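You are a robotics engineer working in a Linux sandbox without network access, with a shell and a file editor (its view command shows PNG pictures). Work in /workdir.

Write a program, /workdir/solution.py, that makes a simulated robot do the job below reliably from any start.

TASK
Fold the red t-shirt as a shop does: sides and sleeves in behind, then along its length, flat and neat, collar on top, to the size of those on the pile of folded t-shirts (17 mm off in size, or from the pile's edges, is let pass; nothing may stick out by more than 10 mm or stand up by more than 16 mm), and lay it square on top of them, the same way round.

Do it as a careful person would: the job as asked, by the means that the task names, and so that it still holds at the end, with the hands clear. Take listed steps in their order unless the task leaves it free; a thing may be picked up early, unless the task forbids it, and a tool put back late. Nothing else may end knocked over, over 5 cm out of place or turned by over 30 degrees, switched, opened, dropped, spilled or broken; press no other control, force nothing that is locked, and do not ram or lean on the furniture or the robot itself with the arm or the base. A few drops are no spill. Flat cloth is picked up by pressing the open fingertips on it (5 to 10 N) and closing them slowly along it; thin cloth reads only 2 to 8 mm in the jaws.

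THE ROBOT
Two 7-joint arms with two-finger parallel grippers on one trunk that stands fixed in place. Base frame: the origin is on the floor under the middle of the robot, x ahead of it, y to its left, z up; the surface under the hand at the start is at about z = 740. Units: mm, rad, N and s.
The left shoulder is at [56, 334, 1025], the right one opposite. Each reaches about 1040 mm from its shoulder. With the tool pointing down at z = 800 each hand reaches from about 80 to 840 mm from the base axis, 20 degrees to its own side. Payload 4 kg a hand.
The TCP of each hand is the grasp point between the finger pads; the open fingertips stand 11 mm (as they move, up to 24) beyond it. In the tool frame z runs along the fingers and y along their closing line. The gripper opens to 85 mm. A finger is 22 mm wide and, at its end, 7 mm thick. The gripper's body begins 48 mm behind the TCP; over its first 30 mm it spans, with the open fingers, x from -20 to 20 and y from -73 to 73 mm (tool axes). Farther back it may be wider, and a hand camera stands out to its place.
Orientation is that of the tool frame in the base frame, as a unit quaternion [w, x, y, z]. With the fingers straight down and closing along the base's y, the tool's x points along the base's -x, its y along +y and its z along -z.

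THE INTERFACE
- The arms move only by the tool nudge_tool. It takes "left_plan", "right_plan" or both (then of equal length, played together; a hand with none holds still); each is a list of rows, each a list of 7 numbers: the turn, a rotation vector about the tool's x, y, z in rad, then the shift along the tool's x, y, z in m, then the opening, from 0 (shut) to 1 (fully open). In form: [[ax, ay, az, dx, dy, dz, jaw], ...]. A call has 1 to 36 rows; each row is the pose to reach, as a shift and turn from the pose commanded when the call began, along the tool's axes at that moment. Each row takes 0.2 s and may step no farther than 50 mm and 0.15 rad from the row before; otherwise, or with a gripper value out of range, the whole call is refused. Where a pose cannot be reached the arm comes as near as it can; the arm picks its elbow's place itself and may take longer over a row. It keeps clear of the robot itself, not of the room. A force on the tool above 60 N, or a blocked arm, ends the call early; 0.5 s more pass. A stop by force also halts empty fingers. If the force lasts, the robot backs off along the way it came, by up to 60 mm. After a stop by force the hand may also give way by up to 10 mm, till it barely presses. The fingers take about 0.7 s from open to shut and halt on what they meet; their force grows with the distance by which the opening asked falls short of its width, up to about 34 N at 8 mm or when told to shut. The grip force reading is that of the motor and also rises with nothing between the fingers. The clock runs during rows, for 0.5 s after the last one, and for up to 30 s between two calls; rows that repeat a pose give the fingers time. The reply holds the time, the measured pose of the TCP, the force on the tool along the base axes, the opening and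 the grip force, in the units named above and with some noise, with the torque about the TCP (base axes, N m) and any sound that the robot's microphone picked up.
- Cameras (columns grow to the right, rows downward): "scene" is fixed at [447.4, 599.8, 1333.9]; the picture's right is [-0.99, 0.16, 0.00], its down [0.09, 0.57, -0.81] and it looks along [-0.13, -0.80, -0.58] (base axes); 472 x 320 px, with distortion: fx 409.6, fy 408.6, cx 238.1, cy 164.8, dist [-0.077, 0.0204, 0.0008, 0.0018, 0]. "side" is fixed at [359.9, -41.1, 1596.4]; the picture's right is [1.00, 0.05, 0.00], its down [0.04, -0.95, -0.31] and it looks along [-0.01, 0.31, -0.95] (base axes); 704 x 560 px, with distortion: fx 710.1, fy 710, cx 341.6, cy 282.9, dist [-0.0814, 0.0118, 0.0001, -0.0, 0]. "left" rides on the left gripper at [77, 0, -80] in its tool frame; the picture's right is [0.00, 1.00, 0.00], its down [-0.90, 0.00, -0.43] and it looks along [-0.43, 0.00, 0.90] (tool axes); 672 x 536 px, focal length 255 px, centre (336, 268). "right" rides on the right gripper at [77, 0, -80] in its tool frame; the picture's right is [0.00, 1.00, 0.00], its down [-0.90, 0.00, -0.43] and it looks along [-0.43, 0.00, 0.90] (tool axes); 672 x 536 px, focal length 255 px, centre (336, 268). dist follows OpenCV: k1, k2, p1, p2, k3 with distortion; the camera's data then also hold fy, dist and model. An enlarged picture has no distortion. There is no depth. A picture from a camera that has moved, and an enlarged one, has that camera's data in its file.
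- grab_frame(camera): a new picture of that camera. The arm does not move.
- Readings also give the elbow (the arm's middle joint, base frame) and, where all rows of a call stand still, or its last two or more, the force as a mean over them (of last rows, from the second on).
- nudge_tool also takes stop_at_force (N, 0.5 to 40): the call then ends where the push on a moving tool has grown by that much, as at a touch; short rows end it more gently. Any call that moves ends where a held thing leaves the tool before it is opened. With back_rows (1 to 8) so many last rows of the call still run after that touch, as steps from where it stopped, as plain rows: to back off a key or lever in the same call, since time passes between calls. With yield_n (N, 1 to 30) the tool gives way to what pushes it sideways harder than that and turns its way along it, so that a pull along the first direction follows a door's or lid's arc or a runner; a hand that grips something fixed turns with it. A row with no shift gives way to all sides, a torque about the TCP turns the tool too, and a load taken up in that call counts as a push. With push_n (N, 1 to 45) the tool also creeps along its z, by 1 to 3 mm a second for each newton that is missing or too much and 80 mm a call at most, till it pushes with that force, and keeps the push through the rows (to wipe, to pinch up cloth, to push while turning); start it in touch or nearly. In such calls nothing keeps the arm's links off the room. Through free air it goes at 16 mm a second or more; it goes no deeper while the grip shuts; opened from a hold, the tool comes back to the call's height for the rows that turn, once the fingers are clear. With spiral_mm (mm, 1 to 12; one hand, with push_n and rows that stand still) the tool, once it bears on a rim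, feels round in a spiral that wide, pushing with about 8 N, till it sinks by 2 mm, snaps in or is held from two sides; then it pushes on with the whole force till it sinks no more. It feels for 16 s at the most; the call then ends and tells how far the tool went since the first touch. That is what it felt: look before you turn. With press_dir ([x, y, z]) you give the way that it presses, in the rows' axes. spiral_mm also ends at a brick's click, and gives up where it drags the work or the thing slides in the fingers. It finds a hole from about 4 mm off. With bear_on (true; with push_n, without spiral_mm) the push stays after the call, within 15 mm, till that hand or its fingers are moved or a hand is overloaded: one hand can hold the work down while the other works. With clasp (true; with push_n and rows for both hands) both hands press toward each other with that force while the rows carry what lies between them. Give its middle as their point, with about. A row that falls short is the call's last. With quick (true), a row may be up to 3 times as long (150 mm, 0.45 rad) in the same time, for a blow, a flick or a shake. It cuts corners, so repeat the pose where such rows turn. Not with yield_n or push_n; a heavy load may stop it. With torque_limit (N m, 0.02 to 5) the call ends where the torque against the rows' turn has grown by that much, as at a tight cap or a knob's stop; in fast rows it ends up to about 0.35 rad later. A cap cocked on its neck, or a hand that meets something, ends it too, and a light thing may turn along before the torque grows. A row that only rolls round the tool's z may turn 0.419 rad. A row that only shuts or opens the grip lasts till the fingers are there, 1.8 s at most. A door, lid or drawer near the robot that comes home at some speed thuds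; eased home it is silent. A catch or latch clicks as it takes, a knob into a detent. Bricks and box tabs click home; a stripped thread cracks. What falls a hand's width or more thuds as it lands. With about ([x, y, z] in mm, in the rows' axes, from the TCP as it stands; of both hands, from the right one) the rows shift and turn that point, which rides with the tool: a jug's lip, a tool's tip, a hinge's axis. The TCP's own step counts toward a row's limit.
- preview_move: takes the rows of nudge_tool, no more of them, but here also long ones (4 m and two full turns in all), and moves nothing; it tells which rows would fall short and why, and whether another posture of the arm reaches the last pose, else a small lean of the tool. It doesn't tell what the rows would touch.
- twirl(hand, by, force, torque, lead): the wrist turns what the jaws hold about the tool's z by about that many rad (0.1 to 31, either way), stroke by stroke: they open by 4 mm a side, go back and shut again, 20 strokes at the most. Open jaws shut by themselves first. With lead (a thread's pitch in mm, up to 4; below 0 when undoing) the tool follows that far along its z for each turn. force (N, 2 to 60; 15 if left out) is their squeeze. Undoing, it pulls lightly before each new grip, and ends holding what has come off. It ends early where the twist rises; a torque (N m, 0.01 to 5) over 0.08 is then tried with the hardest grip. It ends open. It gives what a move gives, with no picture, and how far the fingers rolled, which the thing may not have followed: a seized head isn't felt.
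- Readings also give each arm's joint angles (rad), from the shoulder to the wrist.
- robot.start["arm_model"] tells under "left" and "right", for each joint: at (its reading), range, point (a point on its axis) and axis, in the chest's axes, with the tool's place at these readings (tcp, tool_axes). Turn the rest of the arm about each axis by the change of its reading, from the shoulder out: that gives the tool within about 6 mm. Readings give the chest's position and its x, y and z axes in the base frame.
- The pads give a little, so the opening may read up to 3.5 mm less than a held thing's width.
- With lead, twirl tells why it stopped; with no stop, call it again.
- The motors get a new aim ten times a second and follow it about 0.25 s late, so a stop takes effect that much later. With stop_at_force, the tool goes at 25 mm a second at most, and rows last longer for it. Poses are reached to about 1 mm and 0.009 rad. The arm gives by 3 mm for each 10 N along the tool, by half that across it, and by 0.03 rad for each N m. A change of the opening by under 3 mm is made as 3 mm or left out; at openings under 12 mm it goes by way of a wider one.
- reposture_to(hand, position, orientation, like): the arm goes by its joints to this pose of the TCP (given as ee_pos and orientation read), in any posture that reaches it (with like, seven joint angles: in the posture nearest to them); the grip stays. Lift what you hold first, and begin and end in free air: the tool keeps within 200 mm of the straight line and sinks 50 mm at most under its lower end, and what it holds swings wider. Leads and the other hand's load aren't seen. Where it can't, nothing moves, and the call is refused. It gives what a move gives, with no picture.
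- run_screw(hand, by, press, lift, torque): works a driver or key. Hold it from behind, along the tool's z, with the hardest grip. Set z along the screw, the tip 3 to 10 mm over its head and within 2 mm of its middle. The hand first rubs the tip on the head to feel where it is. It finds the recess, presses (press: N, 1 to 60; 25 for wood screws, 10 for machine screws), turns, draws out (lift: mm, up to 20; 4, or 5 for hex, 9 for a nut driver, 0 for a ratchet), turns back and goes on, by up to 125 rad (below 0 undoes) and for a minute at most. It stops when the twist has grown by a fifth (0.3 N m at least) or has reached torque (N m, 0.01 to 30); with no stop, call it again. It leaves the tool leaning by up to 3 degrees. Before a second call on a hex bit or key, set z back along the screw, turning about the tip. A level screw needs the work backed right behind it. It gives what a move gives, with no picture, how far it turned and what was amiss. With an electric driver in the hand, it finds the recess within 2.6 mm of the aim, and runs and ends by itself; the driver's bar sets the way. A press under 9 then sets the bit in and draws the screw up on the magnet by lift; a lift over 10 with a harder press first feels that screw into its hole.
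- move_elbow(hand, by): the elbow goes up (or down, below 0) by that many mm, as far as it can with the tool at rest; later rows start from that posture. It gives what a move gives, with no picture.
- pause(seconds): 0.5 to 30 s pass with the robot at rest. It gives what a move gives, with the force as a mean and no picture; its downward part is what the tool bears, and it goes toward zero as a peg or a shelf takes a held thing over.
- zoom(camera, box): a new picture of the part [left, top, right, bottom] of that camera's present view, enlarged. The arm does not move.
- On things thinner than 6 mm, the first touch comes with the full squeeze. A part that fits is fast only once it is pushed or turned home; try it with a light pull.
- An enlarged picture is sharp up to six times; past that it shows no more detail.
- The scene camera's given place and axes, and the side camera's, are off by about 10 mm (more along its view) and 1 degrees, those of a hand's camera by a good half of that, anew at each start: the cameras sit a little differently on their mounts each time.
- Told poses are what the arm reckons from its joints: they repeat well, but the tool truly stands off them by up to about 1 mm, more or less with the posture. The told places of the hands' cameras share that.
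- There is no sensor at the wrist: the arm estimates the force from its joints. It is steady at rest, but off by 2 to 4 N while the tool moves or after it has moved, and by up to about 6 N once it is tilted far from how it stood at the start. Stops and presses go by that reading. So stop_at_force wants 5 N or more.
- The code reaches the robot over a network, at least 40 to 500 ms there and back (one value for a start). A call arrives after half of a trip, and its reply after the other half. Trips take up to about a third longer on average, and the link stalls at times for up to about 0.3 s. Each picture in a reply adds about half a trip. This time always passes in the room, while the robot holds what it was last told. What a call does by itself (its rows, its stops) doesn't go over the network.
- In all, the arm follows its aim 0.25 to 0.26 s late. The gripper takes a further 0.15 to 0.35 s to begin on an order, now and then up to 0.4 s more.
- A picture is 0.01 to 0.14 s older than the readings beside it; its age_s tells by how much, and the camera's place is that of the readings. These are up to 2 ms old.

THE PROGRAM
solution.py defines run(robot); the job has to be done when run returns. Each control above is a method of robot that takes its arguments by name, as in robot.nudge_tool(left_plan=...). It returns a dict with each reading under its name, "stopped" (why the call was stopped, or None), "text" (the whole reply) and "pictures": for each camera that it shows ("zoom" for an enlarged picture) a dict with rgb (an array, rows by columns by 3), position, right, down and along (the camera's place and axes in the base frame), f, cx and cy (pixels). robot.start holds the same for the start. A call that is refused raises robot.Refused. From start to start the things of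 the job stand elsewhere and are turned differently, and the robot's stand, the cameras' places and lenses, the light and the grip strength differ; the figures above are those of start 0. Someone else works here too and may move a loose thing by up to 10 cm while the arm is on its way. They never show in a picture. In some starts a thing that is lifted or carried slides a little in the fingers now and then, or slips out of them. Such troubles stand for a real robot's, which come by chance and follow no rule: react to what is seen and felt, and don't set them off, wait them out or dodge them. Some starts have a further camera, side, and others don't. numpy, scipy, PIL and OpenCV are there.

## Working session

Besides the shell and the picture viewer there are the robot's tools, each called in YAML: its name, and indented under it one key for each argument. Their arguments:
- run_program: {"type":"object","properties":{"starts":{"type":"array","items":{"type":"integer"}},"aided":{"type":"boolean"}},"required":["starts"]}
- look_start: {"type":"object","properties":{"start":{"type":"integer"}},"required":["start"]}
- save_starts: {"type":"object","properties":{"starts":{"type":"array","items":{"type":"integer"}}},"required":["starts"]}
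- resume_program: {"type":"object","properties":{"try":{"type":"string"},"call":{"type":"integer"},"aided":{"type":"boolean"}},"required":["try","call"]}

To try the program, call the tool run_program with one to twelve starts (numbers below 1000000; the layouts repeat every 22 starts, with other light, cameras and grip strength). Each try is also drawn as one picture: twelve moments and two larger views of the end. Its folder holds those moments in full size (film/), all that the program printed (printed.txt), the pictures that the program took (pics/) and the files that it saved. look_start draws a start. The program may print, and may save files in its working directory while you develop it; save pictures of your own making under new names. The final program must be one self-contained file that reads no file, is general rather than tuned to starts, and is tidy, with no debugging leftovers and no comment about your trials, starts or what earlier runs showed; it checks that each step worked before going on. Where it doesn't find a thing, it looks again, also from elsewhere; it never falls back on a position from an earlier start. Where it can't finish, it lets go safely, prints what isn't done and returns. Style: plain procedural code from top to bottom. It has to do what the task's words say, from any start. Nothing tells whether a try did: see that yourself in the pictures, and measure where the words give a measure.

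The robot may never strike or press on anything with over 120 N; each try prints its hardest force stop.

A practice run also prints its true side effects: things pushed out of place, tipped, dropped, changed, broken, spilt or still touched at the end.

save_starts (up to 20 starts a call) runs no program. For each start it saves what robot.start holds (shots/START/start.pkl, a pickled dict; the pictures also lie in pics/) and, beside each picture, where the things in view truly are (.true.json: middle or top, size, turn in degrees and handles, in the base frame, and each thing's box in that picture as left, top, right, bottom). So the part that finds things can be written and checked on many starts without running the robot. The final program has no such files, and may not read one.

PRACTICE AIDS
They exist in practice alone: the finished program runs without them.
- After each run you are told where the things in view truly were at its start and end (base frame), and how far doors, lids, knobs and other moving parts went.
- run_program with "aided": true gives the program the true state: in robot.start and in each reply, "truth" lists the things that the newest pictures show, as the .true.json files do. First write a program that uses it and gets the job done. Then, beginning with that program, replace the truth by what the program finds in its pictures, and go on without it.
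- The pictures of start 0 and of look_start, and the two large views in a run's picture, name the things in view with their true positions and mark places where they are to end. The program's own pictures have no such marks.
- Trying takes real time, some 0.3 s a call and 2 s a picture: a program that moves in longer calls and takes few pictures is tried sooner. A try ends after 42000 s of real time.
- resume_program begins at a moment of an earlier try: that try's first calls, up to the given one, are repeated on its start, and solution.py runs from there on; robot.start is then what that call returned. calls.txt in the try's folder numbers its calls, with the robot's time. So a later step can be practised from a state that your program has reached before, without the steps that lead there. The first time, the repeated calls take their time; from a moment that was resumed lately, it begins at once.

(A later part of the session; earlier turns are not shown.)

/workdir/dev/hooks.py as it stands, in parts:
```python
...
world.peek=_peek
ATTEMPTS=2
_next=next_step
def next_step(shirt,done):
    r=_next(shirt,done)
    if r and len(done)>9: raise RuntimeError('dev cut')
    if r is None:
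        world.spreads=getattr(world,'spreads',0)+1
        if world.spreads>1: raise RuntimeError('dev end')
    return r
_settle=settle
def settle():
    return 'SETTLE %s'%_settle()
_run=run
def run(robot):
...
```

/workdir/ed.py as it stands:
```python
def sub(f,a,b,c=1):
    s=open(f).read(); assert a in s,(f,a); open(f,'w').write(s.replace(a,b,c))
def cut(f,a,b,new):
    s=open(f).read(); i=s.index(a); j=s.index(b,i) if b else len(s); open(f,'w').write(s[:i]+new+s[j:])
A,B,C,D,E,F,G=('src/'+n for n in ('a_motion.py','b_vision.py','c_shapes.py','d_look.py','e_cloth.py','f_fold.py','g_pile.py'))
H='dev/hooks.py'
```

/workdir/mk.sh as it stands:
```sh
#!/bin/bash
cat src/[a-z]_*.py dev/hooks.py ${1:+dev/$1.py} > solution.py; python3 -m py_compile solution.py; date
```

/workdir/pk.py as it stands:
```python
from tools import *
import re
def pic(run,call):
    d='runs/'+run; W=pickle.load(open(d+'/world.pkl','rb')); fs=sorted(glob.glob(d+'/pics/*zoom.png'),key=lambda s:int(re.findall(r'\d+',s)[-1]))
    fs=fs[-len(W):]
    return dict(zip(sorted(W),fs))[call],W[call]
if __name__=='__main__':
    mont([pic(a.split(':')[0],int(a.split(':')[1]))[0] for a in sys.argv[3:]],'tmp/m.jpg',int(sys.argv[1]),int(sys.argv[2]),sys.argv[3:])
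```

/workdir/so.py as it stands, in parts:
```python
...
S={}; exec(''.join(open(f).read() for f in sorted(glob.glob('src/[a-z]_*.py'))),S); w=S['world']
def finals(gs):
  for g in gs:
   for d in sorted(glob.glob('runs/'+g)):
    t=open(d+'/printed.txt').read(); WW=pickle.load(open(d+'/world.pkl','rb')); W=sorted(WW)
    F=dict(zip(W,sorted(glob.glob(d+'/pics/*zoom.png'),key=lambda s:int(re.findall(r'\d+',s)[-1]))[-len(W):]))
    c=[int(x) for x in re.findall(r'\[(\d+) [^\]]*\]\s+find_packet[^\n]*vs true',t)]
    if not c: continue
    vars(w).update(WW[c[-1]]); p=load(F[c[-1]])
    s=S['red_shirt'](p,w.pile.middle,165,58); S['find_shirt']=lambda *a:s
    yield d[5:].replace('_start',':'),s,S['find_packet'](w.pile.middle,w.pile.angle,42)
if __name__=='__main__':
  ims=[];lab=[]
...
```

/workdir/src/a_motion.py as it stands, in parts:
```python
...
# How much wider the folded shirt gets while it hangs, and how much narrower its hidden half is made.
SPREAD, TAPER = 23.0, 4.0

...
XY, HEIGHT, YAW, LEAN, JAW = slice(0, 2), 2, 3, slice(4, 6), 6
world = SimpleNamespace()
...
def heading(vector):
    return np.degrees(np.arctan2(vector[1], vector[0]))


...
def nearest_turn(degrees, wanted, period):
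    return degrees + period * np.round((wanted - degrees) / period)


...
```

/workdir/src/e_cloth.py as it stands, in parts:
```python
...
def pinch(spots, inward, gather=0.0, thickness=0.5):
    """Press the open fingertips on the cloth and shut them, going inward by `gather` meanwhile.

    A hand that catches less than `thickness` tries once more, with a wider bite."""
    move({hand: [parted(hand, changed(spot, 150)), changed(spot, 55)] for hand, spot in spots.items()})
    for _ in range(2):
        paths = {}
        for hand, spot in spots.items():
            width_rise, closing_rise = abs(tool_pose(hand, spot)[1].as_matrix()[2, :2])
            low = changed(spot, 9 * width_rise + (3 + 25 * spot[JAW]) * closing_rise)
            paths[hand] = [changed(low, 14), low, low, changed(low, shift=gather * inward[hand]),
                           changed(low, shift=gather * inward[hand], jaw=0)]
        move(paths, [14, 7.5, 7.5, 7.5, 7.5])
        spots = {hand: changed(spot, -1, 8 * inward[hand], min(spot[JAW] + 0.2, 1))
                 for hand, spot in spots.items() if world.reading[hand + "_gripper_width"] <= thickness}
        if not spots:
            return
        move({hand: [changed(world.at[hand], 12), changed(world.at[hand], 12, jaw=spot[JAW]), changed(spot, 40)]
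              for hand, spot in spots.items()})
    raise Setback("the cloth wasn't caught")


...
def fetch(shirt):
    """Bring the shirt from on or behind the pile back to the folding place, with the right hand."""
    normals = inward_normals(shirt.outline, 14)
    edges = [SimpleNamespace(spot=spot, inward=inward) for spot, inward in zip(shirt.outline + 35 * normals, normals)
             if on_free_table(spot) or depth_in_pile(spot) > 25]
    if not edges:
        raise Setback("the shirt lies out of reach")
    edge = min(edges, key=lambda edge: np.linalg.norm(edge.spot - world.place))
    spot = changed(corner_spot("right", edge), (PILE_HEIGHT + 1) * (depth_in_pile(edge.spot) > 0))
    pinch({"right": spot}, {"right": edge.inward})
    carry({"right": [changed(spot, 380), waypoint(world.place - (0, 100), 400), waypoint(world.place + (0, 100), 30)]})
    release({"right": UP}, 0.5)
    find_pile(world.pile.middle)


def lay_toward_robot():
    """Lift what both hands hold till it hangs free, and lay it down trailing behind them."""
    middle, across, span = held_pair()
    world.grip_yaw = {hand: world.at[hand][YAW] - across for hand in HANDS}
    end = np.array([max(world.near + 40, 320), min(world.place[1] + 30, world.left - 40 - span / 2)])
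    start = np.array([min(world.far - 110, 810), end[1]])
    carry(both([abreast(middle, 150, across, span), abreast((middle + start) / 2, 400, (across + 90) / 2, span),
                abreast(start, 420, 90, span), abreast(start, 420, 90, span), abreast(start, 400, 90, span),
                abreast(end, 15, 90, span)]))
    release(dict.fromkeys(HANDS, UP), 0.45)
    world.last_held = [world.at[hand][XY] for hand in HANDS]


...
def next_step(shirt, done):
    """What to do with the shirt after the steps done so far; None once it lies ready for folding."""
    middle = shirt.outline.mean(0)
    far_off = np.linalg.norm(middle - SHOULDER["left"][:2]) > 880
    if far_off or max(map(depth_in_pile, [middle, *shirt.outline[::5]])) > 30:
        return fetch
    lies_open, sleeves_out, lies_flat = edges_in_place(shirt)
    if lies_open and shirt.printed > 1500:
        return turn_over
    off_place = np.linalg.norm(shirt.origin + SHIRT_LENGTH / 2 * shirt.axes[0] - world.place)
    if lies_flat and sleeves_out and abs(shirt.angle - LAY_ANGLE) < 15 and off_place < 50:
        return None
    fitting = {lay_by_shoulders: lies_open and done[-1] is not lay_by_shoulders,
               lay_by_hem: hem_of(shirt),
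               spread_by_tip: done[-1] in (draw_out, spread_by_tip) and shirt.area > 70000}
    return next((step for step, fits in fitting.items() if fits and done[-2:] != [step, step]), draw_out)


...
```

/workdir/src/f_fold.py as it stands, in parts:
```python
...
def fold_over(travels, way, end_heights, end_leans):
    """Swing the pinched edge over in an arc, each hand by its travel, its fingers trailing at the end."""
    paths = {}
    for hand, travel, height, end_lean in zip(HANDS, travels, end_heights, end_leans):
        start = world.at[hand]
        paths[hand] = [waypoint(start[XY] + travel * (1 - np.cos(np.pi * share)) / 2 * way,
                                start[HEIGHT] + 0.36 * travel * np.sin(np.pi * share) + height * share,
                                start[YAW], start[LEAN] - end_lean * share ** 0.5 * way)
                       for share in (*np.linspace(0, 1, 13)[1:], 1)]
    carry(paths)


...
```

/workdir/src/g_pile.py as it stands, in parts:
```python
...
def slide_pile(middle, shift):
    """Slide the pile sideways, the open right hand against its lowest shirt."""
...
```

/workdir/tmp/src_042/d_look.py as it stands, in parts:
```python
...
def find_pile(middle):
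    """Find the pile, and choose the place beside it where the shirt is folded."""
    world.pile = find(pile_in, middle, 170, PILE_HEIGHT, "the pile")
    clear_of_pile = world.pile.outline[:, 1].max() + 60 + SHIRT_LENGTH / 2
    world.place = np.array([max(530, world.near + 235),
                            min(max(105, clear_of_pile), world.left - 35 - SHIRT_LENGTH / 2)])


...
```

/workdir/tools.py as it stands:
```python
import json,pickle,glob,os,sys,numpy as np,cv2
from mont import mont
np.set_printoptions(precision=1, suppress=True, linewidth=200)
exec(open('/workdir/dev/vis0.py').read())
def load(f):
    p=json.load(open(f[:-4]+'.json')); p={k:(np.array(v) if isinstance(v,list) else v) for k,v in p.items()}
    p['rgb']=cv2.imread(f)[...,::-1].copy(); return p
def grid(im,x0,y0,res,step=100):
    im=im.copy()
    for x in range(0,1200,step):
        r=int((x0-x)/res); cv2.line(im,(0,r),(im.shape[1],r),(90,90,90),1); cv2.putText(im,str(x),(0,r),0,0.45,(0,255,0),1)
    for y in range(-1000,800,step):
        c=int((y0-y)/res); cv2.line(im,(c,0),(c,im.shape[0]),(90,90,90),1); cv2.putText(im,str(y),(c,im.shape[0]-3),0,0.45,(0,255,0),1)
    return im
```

View /workdir/tmp/m.jpg

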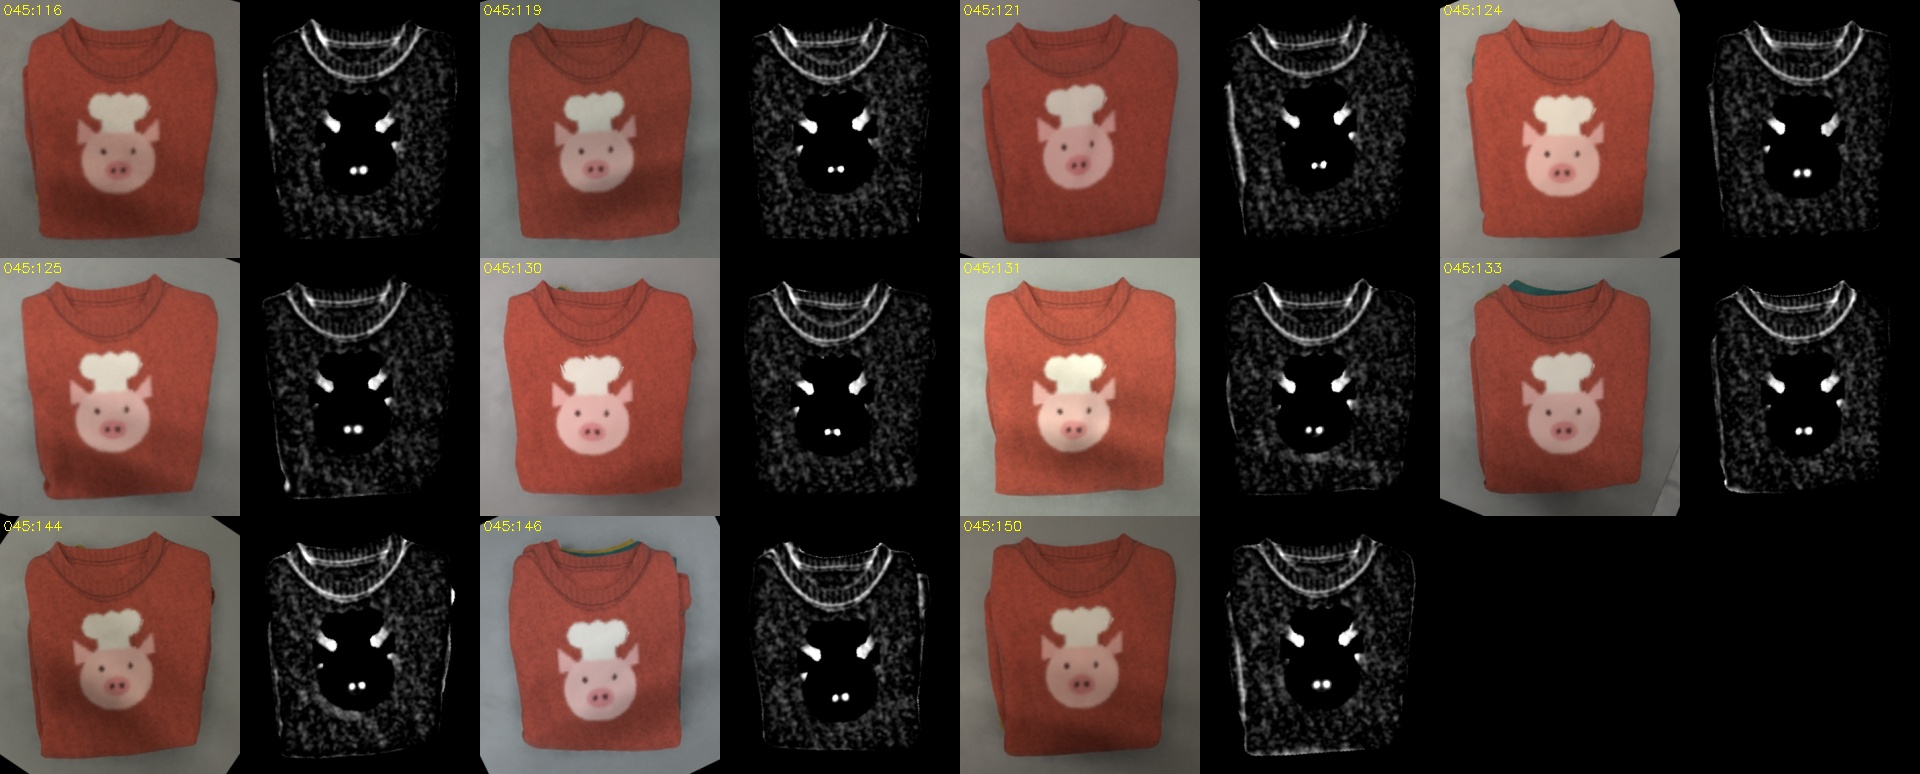

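```bash
cd /workdir && sed -i 's/carry({"right": \[changed(spot, 380), /carry({"right": [changed(spot, 380, jaw=0), /' src/e_cloth.py && grep -c "380, jaw=0" src/e_cloth.py; for d in runs/045*; do echo -n "${d#*start}: "; grep -B1 "vs true" $d/printed.txt | grep -o -e "top [0-9]*" -e "\[2[0-9.]*, [0-9.]*\] w \[[^]]*\]" | tr '\n' ' '; grep slants $d/printed.txt | cut -d' ' -f5- | tr -d ' '; done; sed -n '/slide_pile/,/pinch failed/p' runs/045_start168/printed.txt | cut -c1-250; cat $(ls shots/0/pics/*side*.true.json shots/0/*side*.true.json 2>/dev/null | head -1) | tr -d ' \n' | cut -c1-900; python3 pk.py 4 400 045_start168:78 045_start168:96 045_start124:81 045_start146:77
```

```text
1
116: top 819 [228.8, 204.4] w [169, 196, 197] top 812 [233.2, 205.6] w [169, 198, 197] [(21,54),(24,51),(15,42),(21,36),(21,36)]
119: top 821 [224.0, 193.8] w [172, 186, 186] top 810 [235.1, 193.6] w [170, 186, 190] [(57,39),(57,36),(48,9),(27,6),(27,6)]
121: top 822 [231.9, 210.2] w [168, 198, 202] top 815 [240.5, 207.4] w [165, 198, 201] [(24,51),(27,48),(15,39),(21,33),(27,30)]
124: top 821 [221.2, 195.5] w [171, 186, 188] top 812 [229.9, 198.4] w [169, 189, 187] [(57,42),(57,39),(51,9),(30,6),(21,6)]
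125: top 820 [227.3, 206.4] w [164, 193, 205] top 813 [237.2, 207.3] w [164, 193, 206] [(27,36),(30,33),(27,24),(21,21),(27,18)]
130: top 821 [220.4, 202.6] w [175, 189, 198] top 812 [229.1, 203.3] w [175, 190, 197] [(54,30),(54,27),(42,9),(24,6),(21,6)]
131: top 820 [221.3, 204.3] w [182, 197, 202] top 813 [229.4, 202.0] w [178, 199, 200] [(48,21),(42,21),(30,12),(21,6),(27,6)]
133: top 827 [217.5, 192.0] w [168, 181, 188] top 817 [225.6, 190.8] w [168, 185, 186] [(15,66),(18,63),(12,54),(21,48),(15,45)]
144: top 819 [228.9, 200.9] w [172, 193, 195] top 811 [240.0, 201.0] w [171, 193, 195] [(9,27),(9,24),(12,21),(6,18),(3,18)]
146: top 824 [219.8, 195.9] w [173, 182, 182] top 813 [223.8, 193.2] w [168, 184, 184] [(57,39),(57,36),(48,6),(27,6),(21,6)]
150: top 822 [225.6, 202.4] w [168, 191, 191] top 814 [234.5, 201.9] w [166, 192, 193] top 812 [234.6, 202.5] w [167, 193, 193] [(36,54),(30,54),(24,39),(21,30),(27,27)]
168: [72 229s r1620] slide_pile
[76 246s r1637]   truth [[545, 7, 761], [473, 26, 746], [494, -79, 767], [544, -85, 754]] [515.0, 26.0, 742.0] open 0.2 top 800.0 corners [[432, 16], [438, -187], [611, -160], [593, 27]]
[76 246s r1637]   find_pile [521.3, -467.7] -22.9 [228.9, 189.2] [530.0, -155.5] 249.0 889.0 96.0
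[78 250s r1640]   truth [[545, 7, 761], [473, 26, 746], [494, -79, 767], [544, -85, 754]] [515.0, 26.0, 742.0] open 0.2 top 800.0 corners [[432, 16], [438, -187], [611, -160], [593, 27]]
[78 250s r1640]   find_packet [517.7, -73.2] 94.2 [219.7, 182.0] w [180, 178, 173]
[83 265s r1843]   pinch failed {'left': [598.0, -158.0, -2.0, 6.0, -7.0, 6.0, 0.0], 'right': [451.0, -174.0, -2.0, 7.0, 14.0, 9.0, 0.0]}
{"time_s":0.0,"things":[{"name":"redt-shirt","centre":[438.0,69.0,762.0],"corners":[[319.0,115.0,755.0],[375.0,-24.0,742.0],[529.0,29.0,750.0],[419.0,182.0,760.0]],"top_z":810.0,"own_corners":[[389.0,51.0,745.0],[405.0,64.0,742.0],[487.0,21.0,741.0],[338.0,126.0,741.0]],"lies_open":0.23,"neck":[475.0,122.0,742.0],"box":[316,314,501,503]},{"name":"foldedtealt-shirt","centre":[531.0,-301.0,771.0],"size":[189.0,229.0,21.0],"yaw":-65.0,"tilt":0,"foot_top_z":[761.0,782.0]},{"name":"foldedyellowt-shirt","centre":[538.0,-295.0,750.0],"size":[189.0,229.0,21.0],"yaw":-68.0,"tilt":0,"foot_top_z":[738.0,762.0]}]}
```

View /workdir/tmp/m.jpg

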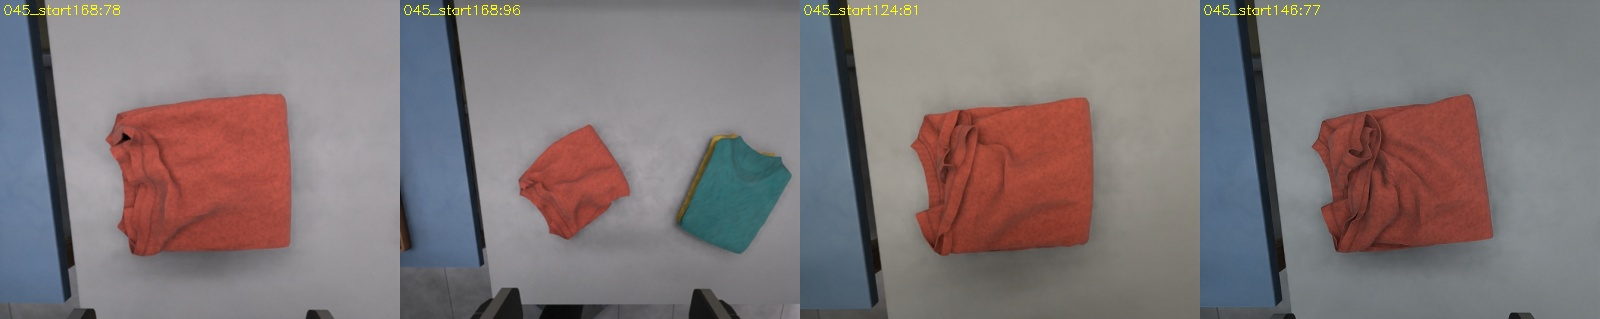

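```bash
cd /workdir && cat > tmp/e.py <<'EOF'
from ed import *
sub(F,'''        start = world.at[hand]
''','''        start = world.at[hand]
        askew = start[YAW] - nearest_turn(heading(way) + 90, start[YAW], 180)
''')
sub(F,'''start[YAW], start[LEAN] - end_lean''','''start[YAW] - 2 * askew * share, start[LEAN] - end_lean''')
sub(E,'''    for _ in range(2):
        paths = {}''','''    for least in (thickness, 0.5):
        paths = {}''')
sub(E,'''<= thickness}''','''<= least}''')
sub(A,'= 23.0, 4.0','= 27.0, 4.0')
EOF
python3 tmp/e.py; cat t6.py; python3 t6.py 045_start168,043_start124 3 20 6 320
```

```text
from t4 import *
ims=[];lab=[]
for g in sys.argv[1].split(','):
  for k,(n,s) in enumerate(states(g)):
    if k<int(sys.argv[2]) or k>=int(sys.argv[3]): continue
    edge=S['evenly'](S['FLAT_SHIRT'],6); gaps=S['cKDTree'](s.local).query(edge)[0]
    sh=gaps[(edge[:,0]<100)&(abs(edge[:,1])<150)]; b=gaps[(edge[:,0]>215)]
    o=S['edges_in_place'](s)
    lab.append('%s sh%.0f b%.0f/%.0f %d%d%d'%(n,sh.max(),np.percentile(b,85),b.max(),*o))
    im=s.image.copy()
    if o[0]: cv2.polylines(im,[(s.origin+S['FLAT_SHIRT']@s.axes-s.corner).astype(np.int32)],True,(0,255,0),1)
    ims.append(im.swapaxes(0,1)[::-1,::-1,::-1].copy())
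mont(ims,'tmp/m.jpg',int(sys.argv[4]),int(sys.argv[5]),lab); print(len(ims))
17
```

View /workdir/tmp/m.jpg

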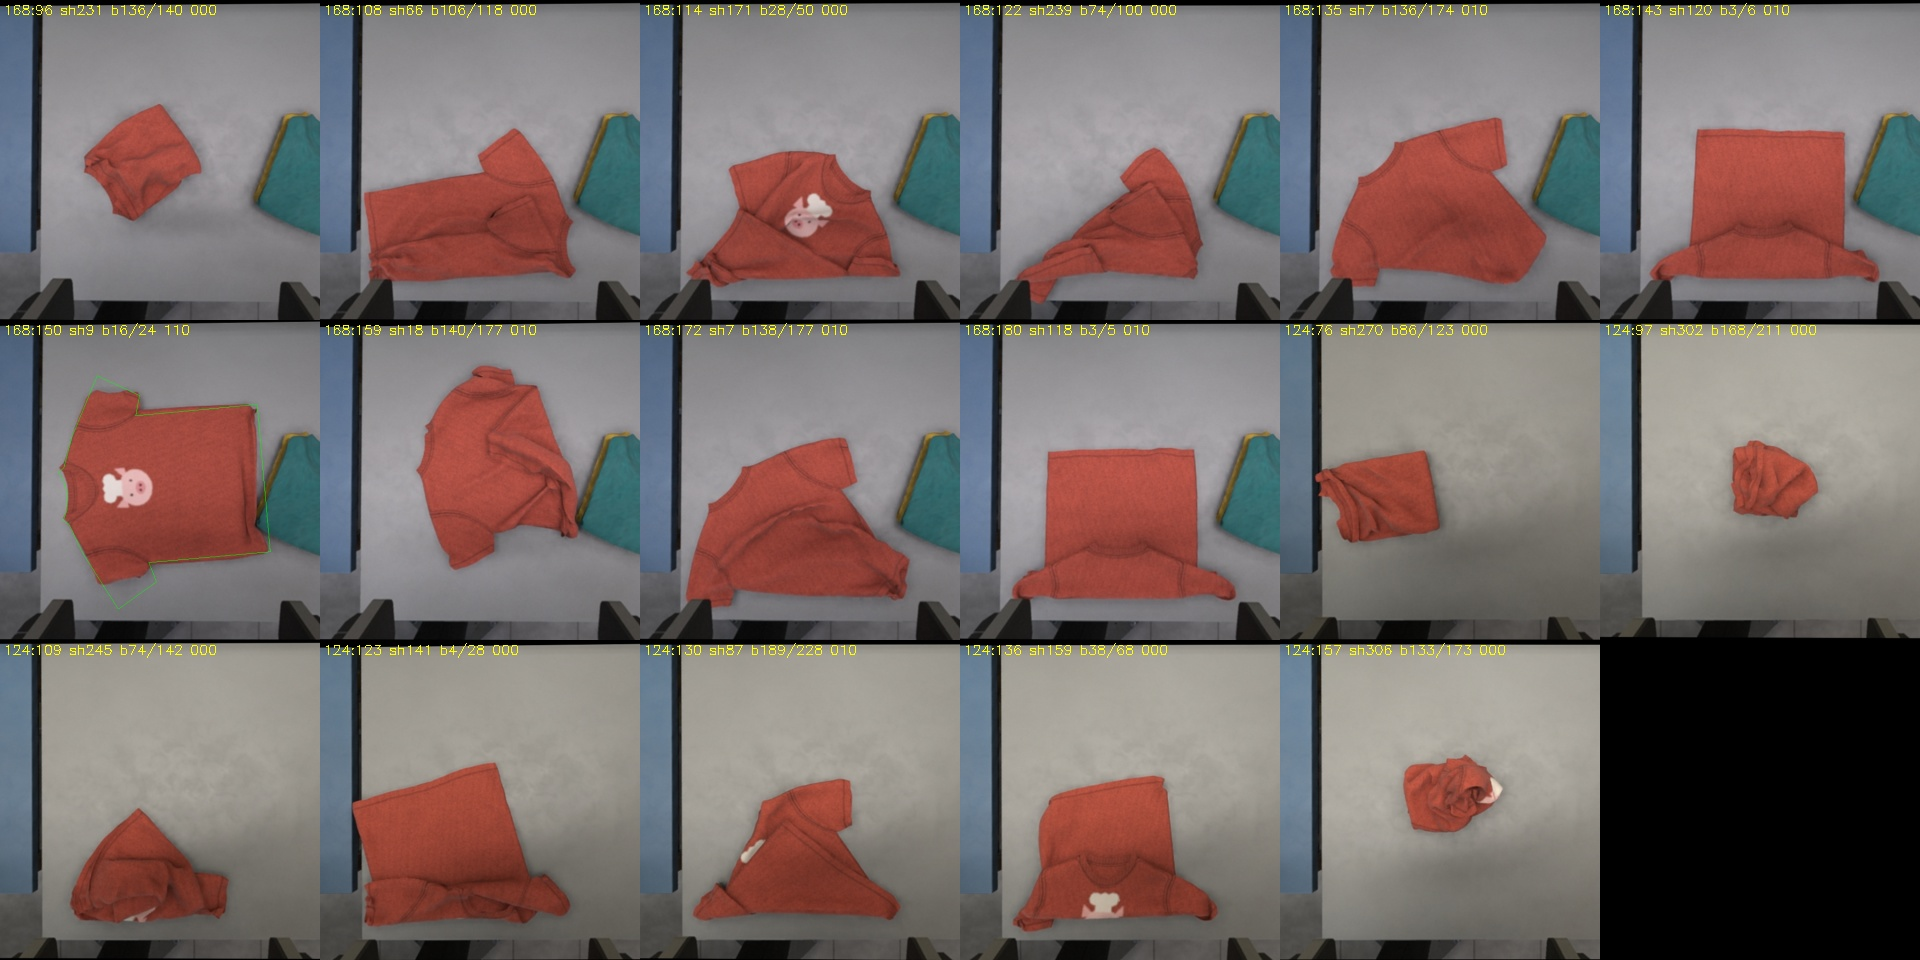

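```bash
cd /workdir && cat > tmp/e.py <<'EOF'
from ed import *
sub(E,'''def lay_toward_robot():''','''def make_room(_):
    """Slide the bare pile out of the folding place, back to where it was found."""
    slide_pile(world.pile.middle, world.pile_home - world.pile.middle)
    find_pile(world.pile_home)


def lay_toward_robot():''')
sub(E,'''        return fetch
''','''        return fetch
    if world.pile_home is not None and np.linalg.norm(world.pile.middle - world.pile_home) > 110:
        return make_room
''')
cut(H,'ATTEMPTS=2\n','_run=run','''ATTEMPTS=2
_next=next_step
def next_step(shirt,done):
    r=_next(shirt,done)
    if r and len(done)>12: raise RuntimeError('dev cut')
    return r
_settle=settle
def settle():
    r=_settle(); world.settled=getattr(world,'settled',0)+1
    return 'SETTLE %s'%r if world.settled==1 else r
''')
EOF
python3 tmp/e.py; python3 dry.py 14 6 2>&1 | cut -c1-300; ./mk.sh
```

```text
6 [530. -10.] [[(30, 51), (18, 51), (24, 39), (21, 33), (21, 33)], None] {} {'look_down': 165, 'turn_over': 144, 'carry_packet': 165}
14 [ 530. -154.] [('slide', array([ 15., 280.])), [(57, 30), (57, 24), (42, 6), (21, 6), (18, 6)], None, ('slide', array([ -15., -280.]))] {} {'look_down': 165, 'turn_over': 151, 'carry_packet': 159}
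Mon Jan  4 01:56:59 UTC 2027
```

run_program:
  starts: [190,168,138,141,143,147,152,154,155,156,158,172]
  aided: true

```text
start 190: the program ran to its end; ended at 786 s after 241 calls; force stops 0; side effects: none; picture: runs/046_start190/film.png
truly, at the start (base frame, mm): red t-shirt middle [494.0, -371.0, 762.0], its own corners (two of the hem, then the upper outer ends) [[442.0, -364.0, 745.0], [463.0, -360.0, 742.0], [515.0, -437.0, 741.0], [434.0, -273.0, 741.0]], the middle of its top edge [552.0, -342.0, 742.0], 23% lying open; folded teal t-shirt middle [497.0, -727.0, 771.0], turned -115.0 degrees; folded yellow t-shirt middle [506.0, -722.0, 750.0], turned -118.0 degrees
truly, at the end (base frame, mm): red t-shirt middle [479.0, -718.0, 793.0], its own corners (two of the hem, then the upper outer ends) [[564.0, -692.0, 787.0], [550.0, -788.0, 783.0], [495.0, -781.0, 792.0], [529.0, -688.0, 793.0]], the middle of its top edge [583.0, -782.0, 783.0], 29% lying open; folded teal t-shirt middle [487.0, -711.0, 771.0], turned -106.0 degrees; folded yellow t-shirt middle [507.0, -715.0, 750.0], turned -105.0 degrees

start 168: the program ran to its end; ended at 747 s after 211 calls; force stops 0; side effects: none; picture: runs/046_start168/film.png
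truly, at the start (base frame, mm): red t-shirt middle [494.0, -371.0, 762.0], its own corners (two of the hem, then the upper outer ends) [[442.0, -364.0, 745.0], [463.0, -360.0, 742.0], [515.0, -437.0, 741.0], [434.0, -273.0, 741.0]], the middle of its top edge [552.0, -342.0, 742.0], 23% lying open; folded teal t-shirt middle [497.0, -727.0, 771.0], turned -115.0 degrees; folded yellow t-shirt middle [506.0, -722.0, 750.0], turned -118.0 degrees
truly, at the end (base frame, mm): red t-shirt middle [399.0, -148.0, 746.0], its own corners (two of the hem, then the upper outer ends) [[617.0, -289.0, 742.0], [569.0, 30.0, 749.0], [284.0, 81.0, 746.0], [330.0, -389.0, 755.0]], the middle of its top edge [401.0, -143.0, 746.0], 71% lying open

start 138: the program ran to its end; ended at 710 s after 220 calls; force stops 0; side effects: none; picture: runs/046_start138/film.png
truly, at the start (base frame, mm): red t-shirt middle [564.0, -197.0, 762.0], its own corners (two of the hem, then the upper outer ends) [[512.0, -196.0, 745.0], [532.0, -190.0, 742.0], [593.0, -259.0, 741.0], [491.0, -107.0, 741.0]], the middle of its top edge [618.0, -160.0, 742.0], 23% lying open; folded teal t-shirt middle [529.0, -536.0, 771.0], turned -76.0 degrees; folded yellow t-shirt middle [539.0, -524.0, 750.0], turned -79.0 degrees
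truly, at the end (base frame, mm): red t-shirt middle [518.0, -540.0, 793.0], its own corners (two of the hem, then the upper outer ends) [[579.0, -488.0, 789.0], [610.0, -594.0, 785.0], [553.0, -518.0, 787.0], [568.0, -555.0, 794.0]], the middle of its top edge [631.0, -504.0, 783.0], 30% lying open; folded teal t-shirt middle [529.0, -536.0, 771.0], turned -76.0 degrees; folded yellow t-shirt middle [539.0, -524.0, 750.0], turned -79.0 degrees

start 141: the program ran to its end; ended at 884 s after 272 calls; force stops 0; side effects: none; picture: runs/046_start141/film.png
truly, at the start (base frame, mm): red t-shirt middle [454.0, -148.0, 762.0], its own corners (two of the hem, then the upper outer ends) [[404.0, -133.0, 745.0], [425.0, -133.0, 742.0], [465.0, -215.0, 741.0], [408.0, -42.0, 741.0]], the middle of its top edge [516.0, -127.0, 742.0], 23% lying open; folded teal t-shirt middle [580.0, -483.0, 771.0], turned -110.0 degrees; folded yellow t-shirt middle [589.0, -480.0, 750.0], turned -112.0 degrees
truly, at the end (base frame, mm): red t-shirt middle [561.0, -474.0, 794.0], its own corners (two of the hem, then the upper outer ends) [[671.0, -460.0, 786.0], [632.0, -535.0, 783.0], [569.0, -500.0, 790.0], [606.0, -511.0, 796.0]], the middle of its top edge [663.0, -529.0, 783.0], 28% lying open; folded teal t-shirt middle [577.0, -471.0, 771.0], turned -108.0 degrees; folded yellow t-shirt middle [586.0, -475.0, 750.0], turned -108.0 degrees

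start 143: the program ran to its end; ended at 609 s after 199 calls; force stops 0; side effects: none; picture: runs/046_start143/film.png
truly, at the start (base frame, mm): red t-shirt middle [625.0, -95.0, 762.0], its own corners (two of the hem, then the upper outer ends) [[574.0, -109.0, 745.0], [592.0, -97.0, 742.0], [670.0, -146.0, 741.0], [529.0, -30.0, 741.0]], the middle of its top edge [666.0, -44.0, 742.0], 23% lying open; folded teal t-shirt middle [676.0, -420.0, 771.0], turned -68.0 degrees; folded yellow t-shirt middle [684.0, -412.0, 750.0], turned -71.0 degrees
truly, at the end (base frame, mm): red t-shirt middle [672.0, -425.0, 793.0], its own corners (two of the hem, then the upper outer ends) [[724.0, -347.0, 784.0], [766.0, -467.0, 783.0], [720.0, -462.0, 800.0], [720.0, -444.0, 802.0]], the middle of its top edge [776.0, -372.0, 783.0], 29% lying open; folded teal t-shirt middle [676.0, -420.0, 771.0], turned -68.0 degrees; folded yellow t-shirt middle [684.0, -412.0, 750.0], turned -71.0 degrees

start 147: the program ran to its end; ended at 758 s after 222 calls; force stops 0; side effects: none; picture: runs/046_start147/film.png
truly, at the start (base frame, mm): red t-shirt middle [523.0, -53.0, 762.0], its own corners (two of the hem, then the upper outer ends) [[471.0, -54.0, 745.0], [491.0, -47.0, 742.0], [554.0, -114.0, 741.0], [448.0, 35.0, 741.0]], the middle of its top edge [576.0, -15.0, 742.0], 23% lying open; folded teal t-shirt middle [611.0, -383.0, 771.0], turned -68.0 degrees; folded yellow t-shirt middle [619.0, -375.0, 750.0], turned -71.0 degrees
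truly, at the end (base frame, mm): red t-shirt middle [599.0, -394.0, 792.0], its own corners (two of the hem, then the upper outer ends) [[659.0, -321.0, 789.0], [702.0, -402.0, 786.0], [631.0, -421.0, 793.0], [623.0, -340.0, 792.0]], the middle of its top edge [710.0, -367.0, 783.0], 29% lying open; folded teal t-shirt middle [611.0, -383.0, 771.0], turned -68.0 degrees; folded yellow t-shirt middle [619.0, -375.0, 750.0], turned -71.0 degrees

start 152: the program ran to its end; ended at 683 s after 212 calls; force stops 0; side effects: none; picture: runs/046_start152/film.png
truly, at the start (base frame, mm): red t-shirt middle [562.0, 15.0, 762.0], its own corners (two of the hem, then the upper outer ends) [[513.0, -2.0, 745.0], [529.0, 10.0, 742.0], [610.0, -34.0, 741.0], [463.0, 74.0, 741.0]], the middle of its top edge [600.0, 68.0, 742.0], 23% lying open; folded teal t-shirt middle [526.0, -443.0, 771.0], turned -106.0 degrees; folded yellow t-shirt middle [536.0, -443.0, 750.0], turned -108.0 degrees
truly, at the end (base frame, mm): red t-shirt middle [516.0, -440.0, 793.0], its own corners (two of the hem, then the upper outer ends) [[623.0, -441.0, 785.0], [599.0, -526.0, 787.0], [556.0, -406.0, 794.0], [555.0, -419.0, 796.0]], the middle of its top edge [619.0, -468.0, 784.0], 26% lying open; folded teal t-shirt middle [526.0, -443.0, 771.0], turned -106.0 degrees; folded yellow t-shirt middle [536.0, -443.0, 750.0], turned -108.0 degrees

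start 154: the program ran to its end; ended at 598 s after 192 calls; force stops 0; side effects: none; picture: runs/046_start154/film.png
truly, at the start (base frame, mm): red t-shirt middle [438.0, 69.0, 762.0], its own corners (two of the hem, then the upper outer ends) [[389.0, 51.0, 745.0], [405.0, 64.0, 742.0], [487.0, 21.0, 741.0], [338.0, 127.0, 741.0]], the middle of its top edge [475.0, 123.0, 742.0], 23% lying open; folded teal t-shirt middle [531.0, -301.0, 771.0], turned -65.0 degrees; folded yellow t-shirt middle [538.0, -295.0, 750.0], turned -68.0 degrees
truly, at the end (base frame, mm): red t-shirt middle [511.0, -307.0, 793.0], its own corners (two of the hem, then the upper outer ends) [[568.0, -252.0, 783.0], [600.0, -355.0, 792.0], [514.0, -275.0, 795.0], [552.0, -273.0, 790.0]], the middle of its top edge [616.0, -252.0, 783.0], 29% lying open; folded teal t-shirt middle [531.0, -301.0, 771.0], turned -65.0 degrees; folded yellow t-shirt middle [538.0, -295.0, 750.0], turned -68.0 degrees

start 155: the program ran to its end; ended at 624 s after 205 calls; force stops 0; side effects: none; picture: runs/046_start155/film.png
truly, at the start (base frame, mm): red t-shirt middle [601.0, -105.0, 762.0], its own corners (two of the hem, then the upper outer ends) [[549.0, -112.0, 745.0], [567.0, -103.0, 742.0], [639.0, -161.0, 741.0], [515.0, -28.0, 741.0]], the middle of its top edge [648.0, -60.0, 742.0], 23% lying open; folded teal t-shirt middle [638.0, -524.0, 771.0], turned -69.0 degrees; folded yellow t-shirt middle [646.0, -516.0, 750.0], turned -71.0 degrees
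truly, at the end (base frame, mm): red t-shirt middle [632.0, -526.0, 793.0], its own corners (two of the hem, then the upper outer ends) [[679.0, -416.0, 783.0], [734.0, -586.0, 784.0], [677.0, -542.0, 798.0], [634.0, -468.0, 790.0]], the middle of its top edge [737.0, -476.0, 783.0], 31% lying open; folded teal t-shirt middle [638.0, -524.0, 771.0], turned -69.0 degrees; folded yellow t-shirt middle [646.0, -516.0, 750.0], turned -71.0 degrees

start 156: the program ran to its end; ended at 616 s after 191 calls; force stops 0; side effects: none; picture: runs/046_start156/film.png
truly, at the start (base frame, mm): red t-shirt middle [540.0, 146.0, 762.0], its own corners (two of the hem, then the upper outer ends) [[490.0, 131.0, 745.0], [507.0, 142.0, 742.0], [586.0, 95.0, 741.0], [443.0, 209.0, 741.0]], the middle of its top edge [580.0, 197.0, 742.0], 23% lying open; folded teal t-shirt middle [588.0, -322.0, 771.0], turned -92.0 degrees; folded yellow t-shirt middle [598.0, -321.0, 750.0], turned -95.0 degrees
truly, at the end (base frame, mm): red t-shirt middle [585.0, -326.0, 793.0], its own corners (two of the hem, then the upper outer ends) [[673.0, -312.0, 789.0], [667.0, -372.0, 783.0], [612.0, -357.0, 792.0], [602.0, -349.0, 799.0]], the middle of its top edge [702.0, -342.0, 782.0], 27% lying open; folded teal t-shirt middle [588.0, -322.0, 771.0], turned -92.0 degrees; folded yellow t-shirt middle [598.0, -321.0, 750.0], turned -95.0 degrees

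start 158: the program ran to its end; ended at 573 s after 186 calls; force stops 0; side effects: none; picture: runs/046_start158/film.png
truly, at the start (base frame, mm): red t-shirt middle [546.0, -129.0, 762.0], its own corners (two of the hem, then the upper outer ends) [[499.0, -152.0, 745.0], [514.0, -137.0, 742.0], [600.0, -171.0, 741.0], [440.0, -82.0, 741.0]], the middle of its top edge [577.0, -72.0, 742.0], 22% lying open; folded teal t-shirt middle [576.0, -537.0, 771.0], turned -63.0 degrees; folded yellow t-shirt middle [582.0, -533.0, 750.0], turned -65.0 degrees
truly, at the end (base frame, mm): red t-shirt middle [567.0, -540.0, 793.0], its own corners (two of the hem, then the upper outer ends) [[610.0, -449.0, 786.0], [674.0, -584.0, 787.0], [617.0, -508.0, 790.0], [585.0, -511.0, 787.0]], the middle of its top edge [660.0, -478.0, 783.0], 30% lying open; folded teal t-shirt middle [576.0, -537.0, 771.0], turned -62.0 degrees; folded yellow t-shirt middle [582.0, -533.0, 750.0], turned -65.0 degrees

start 172: the program ran to its end; ended at 679 s after 207 calls; force stops 0; side effects: none; picture: runs/046_start172/film.png
truly, at the start (base frame, mm): red t-shirt middle [658.0, -118.0, 762.0], its own corners (two of the hem, then the upper outer ends) [[606.0, -125.0, 745.0], [625.0, -116.0, 742.0], [696.0, -174.0, 741.0], [571.0, -41.0, 741.0]], the middle of its top edge [705.0, -73.0, 742.0], 23% lying open; folded teal t-shirt middle [636.0, -457.0, 771.0], turned -79.0 degrees; folded yellow t-shirt middle [647.0, -445.0, 750.0], turned -82.0 degrees
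truly, at the end (base frame, mm): red t-shirt middle [491.0, 138.0, 747.0], its own corners (two of the hem, then the upper outer ends) [[692.0, -19.0, 751.0], [678.0, 277.0, 748.0], [396.0, 364.0, 761.0], [373.0, -95.0, 751.0]], the middle of its top edge [357.0, 133.0, 747.0], 79% lying open
```

```bash
cd /workdir; python3 sm.py '046*' | cut -c1-640; cat > tmp/e.py <<'EOF'
from ed import *
cut('so.py','    if not c: continue','if __name__','''    c=[x for x in c if not any(0<y-x<12 for y in c)]
    for x in c:
      vars(w).update(WW[x]); p=load(F[x])
      s=S['red_shirt'](p,w.pile.middle,165,62); S['find_shirt']=lambda *a:s
      yield d[5:].replace('_start',':')+':%d'%x,s,S['find_packet'](w.pile.middle,w.pile.angle,42)
''')
EOF
python3 tmp/e.py; python3 so.py '046*'
```

```text
138: L6 v0 D20 H33 first48[78,84] strip58 164/163/166 P68[221,178]^783 P81[237,196]^816 w[169,190,177] vs[-119,-94][117,104]-2 <relief 20908 22 32> <Not right yet: SETTLE a lower layer shows beside the top one> <fetch> D101 T113 H121 X130 D139 T151 H159 first174[80,88] strip184 168/166/166 P194[219,176]^780 P208[241,204]^811 w[168,198,197] vs[-119,-106][118,99]-2 <relief 25686 22 30> <Not right yet: it measures [242. 204.] mm,the pile [229. 189>
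141: L9 v0 D20 T32 H40 first55[79,81] strip65 162/162/161 P71[215,168]^783 <slide_pile> P80[214,168]^783 P93[231,201]^811 w[164,184,200] vs[-136,-49][97,152]2 <relief 23647 20 26> <Not right yet: SETTLE None> <fetch> D115 D127 !left <stopped in row 24 (left hand): the held th> D141 T153 T160 D169 H182 X191 s200 H207 first222[93,88] strip232 169/166/163 P244[215,174]^778 P257[233,198]^814 w[168,187,194] vs[-139,-58][94,140]-0 <relief 20845 20 28> <Not right yet: it doesn't lie square on the pile> <slide_pile>
143: L11 v0 D18 H31 first44[78,74] strip54 161/159/160 P64[215,170]^780 P77[233,196]^816 w[156,184,195] vs[-115,-107][114,90]-4 <relief 22226 18 28> <Not right yet: SETTLE None> <fetch> D97 T109 H115 X122 s131 H138 first153[84,91] strip163 164/165/164 P173[215,171]^778 P187[233,207]^815 w[166,190,197] vs[-115,-108][116,98]-1 <relief 22945 18 30> <Not right yet: it measures [233. 207.] mm,the pile [227. 187>
147: L15 v0 D18 H30 first43[73,89] strip53 163/163/164 P63[214,171]^782 P76[235,201]^810 w[164,189,199] vs[-115,-101][120,99]0 <relief 24718 18 24> <Not right yet: SETTLE None> <fetch> D96 H109 D118 T130 H136 X145 s154 H161 first176[84,84] strip186 161/163/163 P196[215,168]^783 P210[233,195]^810 w[170,192,176] vs[-121,-104][111,93]-2 <relief 20810 18 26> <Not right yet: a lower layer shows beside the top one>
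152: L20 v0 D20 H32 first47[81,78] strip57 164/162/168 P69[219,173]^782 P84[234,189]^815 w[164,184,176] vs[-116,-102][115,87]-2 <relief 19331 22 32> <Not right yet: SETTLE None> <fetch> D104 T116 H123 X132 s141 H148 first163[82,79] strip173 169/169/169 P187[221,179]^784 P200[221,190]^810 w[169,182,190] vs[-117,-99][104,91]-1 <relief 23241 22 28> <The red shirt lies folded on the pile.>
154: L0 v0 D20 H33 first48[79,82] strip58 167/167/168 P68[217,176]^780 P83[235,197]^814 w[168,184,189] vs[-118,-101][117,96]1 <relief 15554 22 34> <Not right yet: SETTLE None> <fetch> D99 H112 X121 s131 first144[83,82] strip154 182/178/170 P166[214,187]^782 P180[233,198]^812 w[183,192,191] vs[-127,-97][109,102]2 <relief 12825 24 32> <The red shirt lies folded on the pile.>
155: L1 v0 D18 H30 first45[90,96] strip55 162/163/164 P65[220,167]^781 P79[233,198]^817 w[160,193,195] vs[-117,-103][114,95]-1 <relief 21825 24 38> P87[232,199]^816 w[161,194,196] vs[-117,-104][113,95]-1 <relief 21248 24 36> <Not right yet: SETTLE None> <fetch> D107 H119 D126 T138 H144 first159[87,92] strip169 168/174/172 P179[219,180]^781 P193[240,223]^810 w[173,213,215] vs[-119,-113][120,110]-0 <relief 25553 24 30> <Not right yet: it doesn't lie square on the pile>
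156: L2 v0 D18 H30 first45[79,82] strip55 160/158/162 P65[215,169]^785 P78[232,194]^813 w[164,185,183] vs[-113,-101][119,93]-1 <relief 22024 18 26> <Not right yet: SETTLE None> <fetch> D96 H108 X115 s124 H131 first146[89,81] strip156 160/158/153 P166[217,164]^785 P179[231,185]^813 w[155,174,180] vs[-109,-99][121,87]-2 <relief 19827 16 24> <The red shirt lies folded on the pile.>
158: L4 v0 D20 H33 first48[74,84] strip58 171/170/166 P70[213,178]^785 P83[234,204]^814 w[174,199,201] vs[-126,-99][109,104]0 <relief 23814 20 30> <Not right yet: SETTLE it measures [235. 205.] mm,the pile [2> <fetch> D105 T117 H124 first139[82,87] strip149 172/171/167 P161[217,180]^781 P174[240,211]^811 w[174,203,210] vs[-119,-108][118,104]-1 <relief 25445 22 28> <Not right yet: it doesn't lie square on the pile>
168: L14 v0 D22 H35 first50[77,77] strip60 159/159/166 P68[229,167]^793 <slide_pile> P78[229,166]^793 P93[236,193]^814 w[156,185,190] vs[-200,154][37,350]2 <relief 23494 22 32> <Not right yet: SETTLE None> <fetch> <slide_pile> D117 H132 D139 T151 T158 H166 X173 s183 D190 T203 <RuntimeError: dev cut>
172: L18 v0 D18 T30 H36 first51[84,86] strip61 163/163/162 P71[216,171]^789 P85[237,197]^812 w[166,191,193] vs[-120,-106][114,91]-1 <relief 24165 22 30> <Not right yet: SETTLE None> <fetch> D105 H117 H124 D133 T145 T151 D157 T169 D175 T189 D195 <RuntimeError: dev cut>
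190: L14 v0 D22 H35 first50[83,82] strip60 162/166/168 P68[220,174]^800 <slide_pile> P78[220,174]^800 P93[221,201]^810 w[163,189,201] vs[-210,149][16,353]4 <relief 22719 22 28> <Not right yet: SETTLE None> <fetch> <slide_pile> D117 T131 H137 X144 s153 H160 s169 first184[93,89] strip194 163/162/158 P202[226,176]^784 <slide_pile> P212[225,175]^784 P225[243,200]^815 w[163,193,187] vs[-221,93][22,292]1 <relief 23156 22 28> <Not right yet: it doesn't lie square on the pile> <slide_pile>
```

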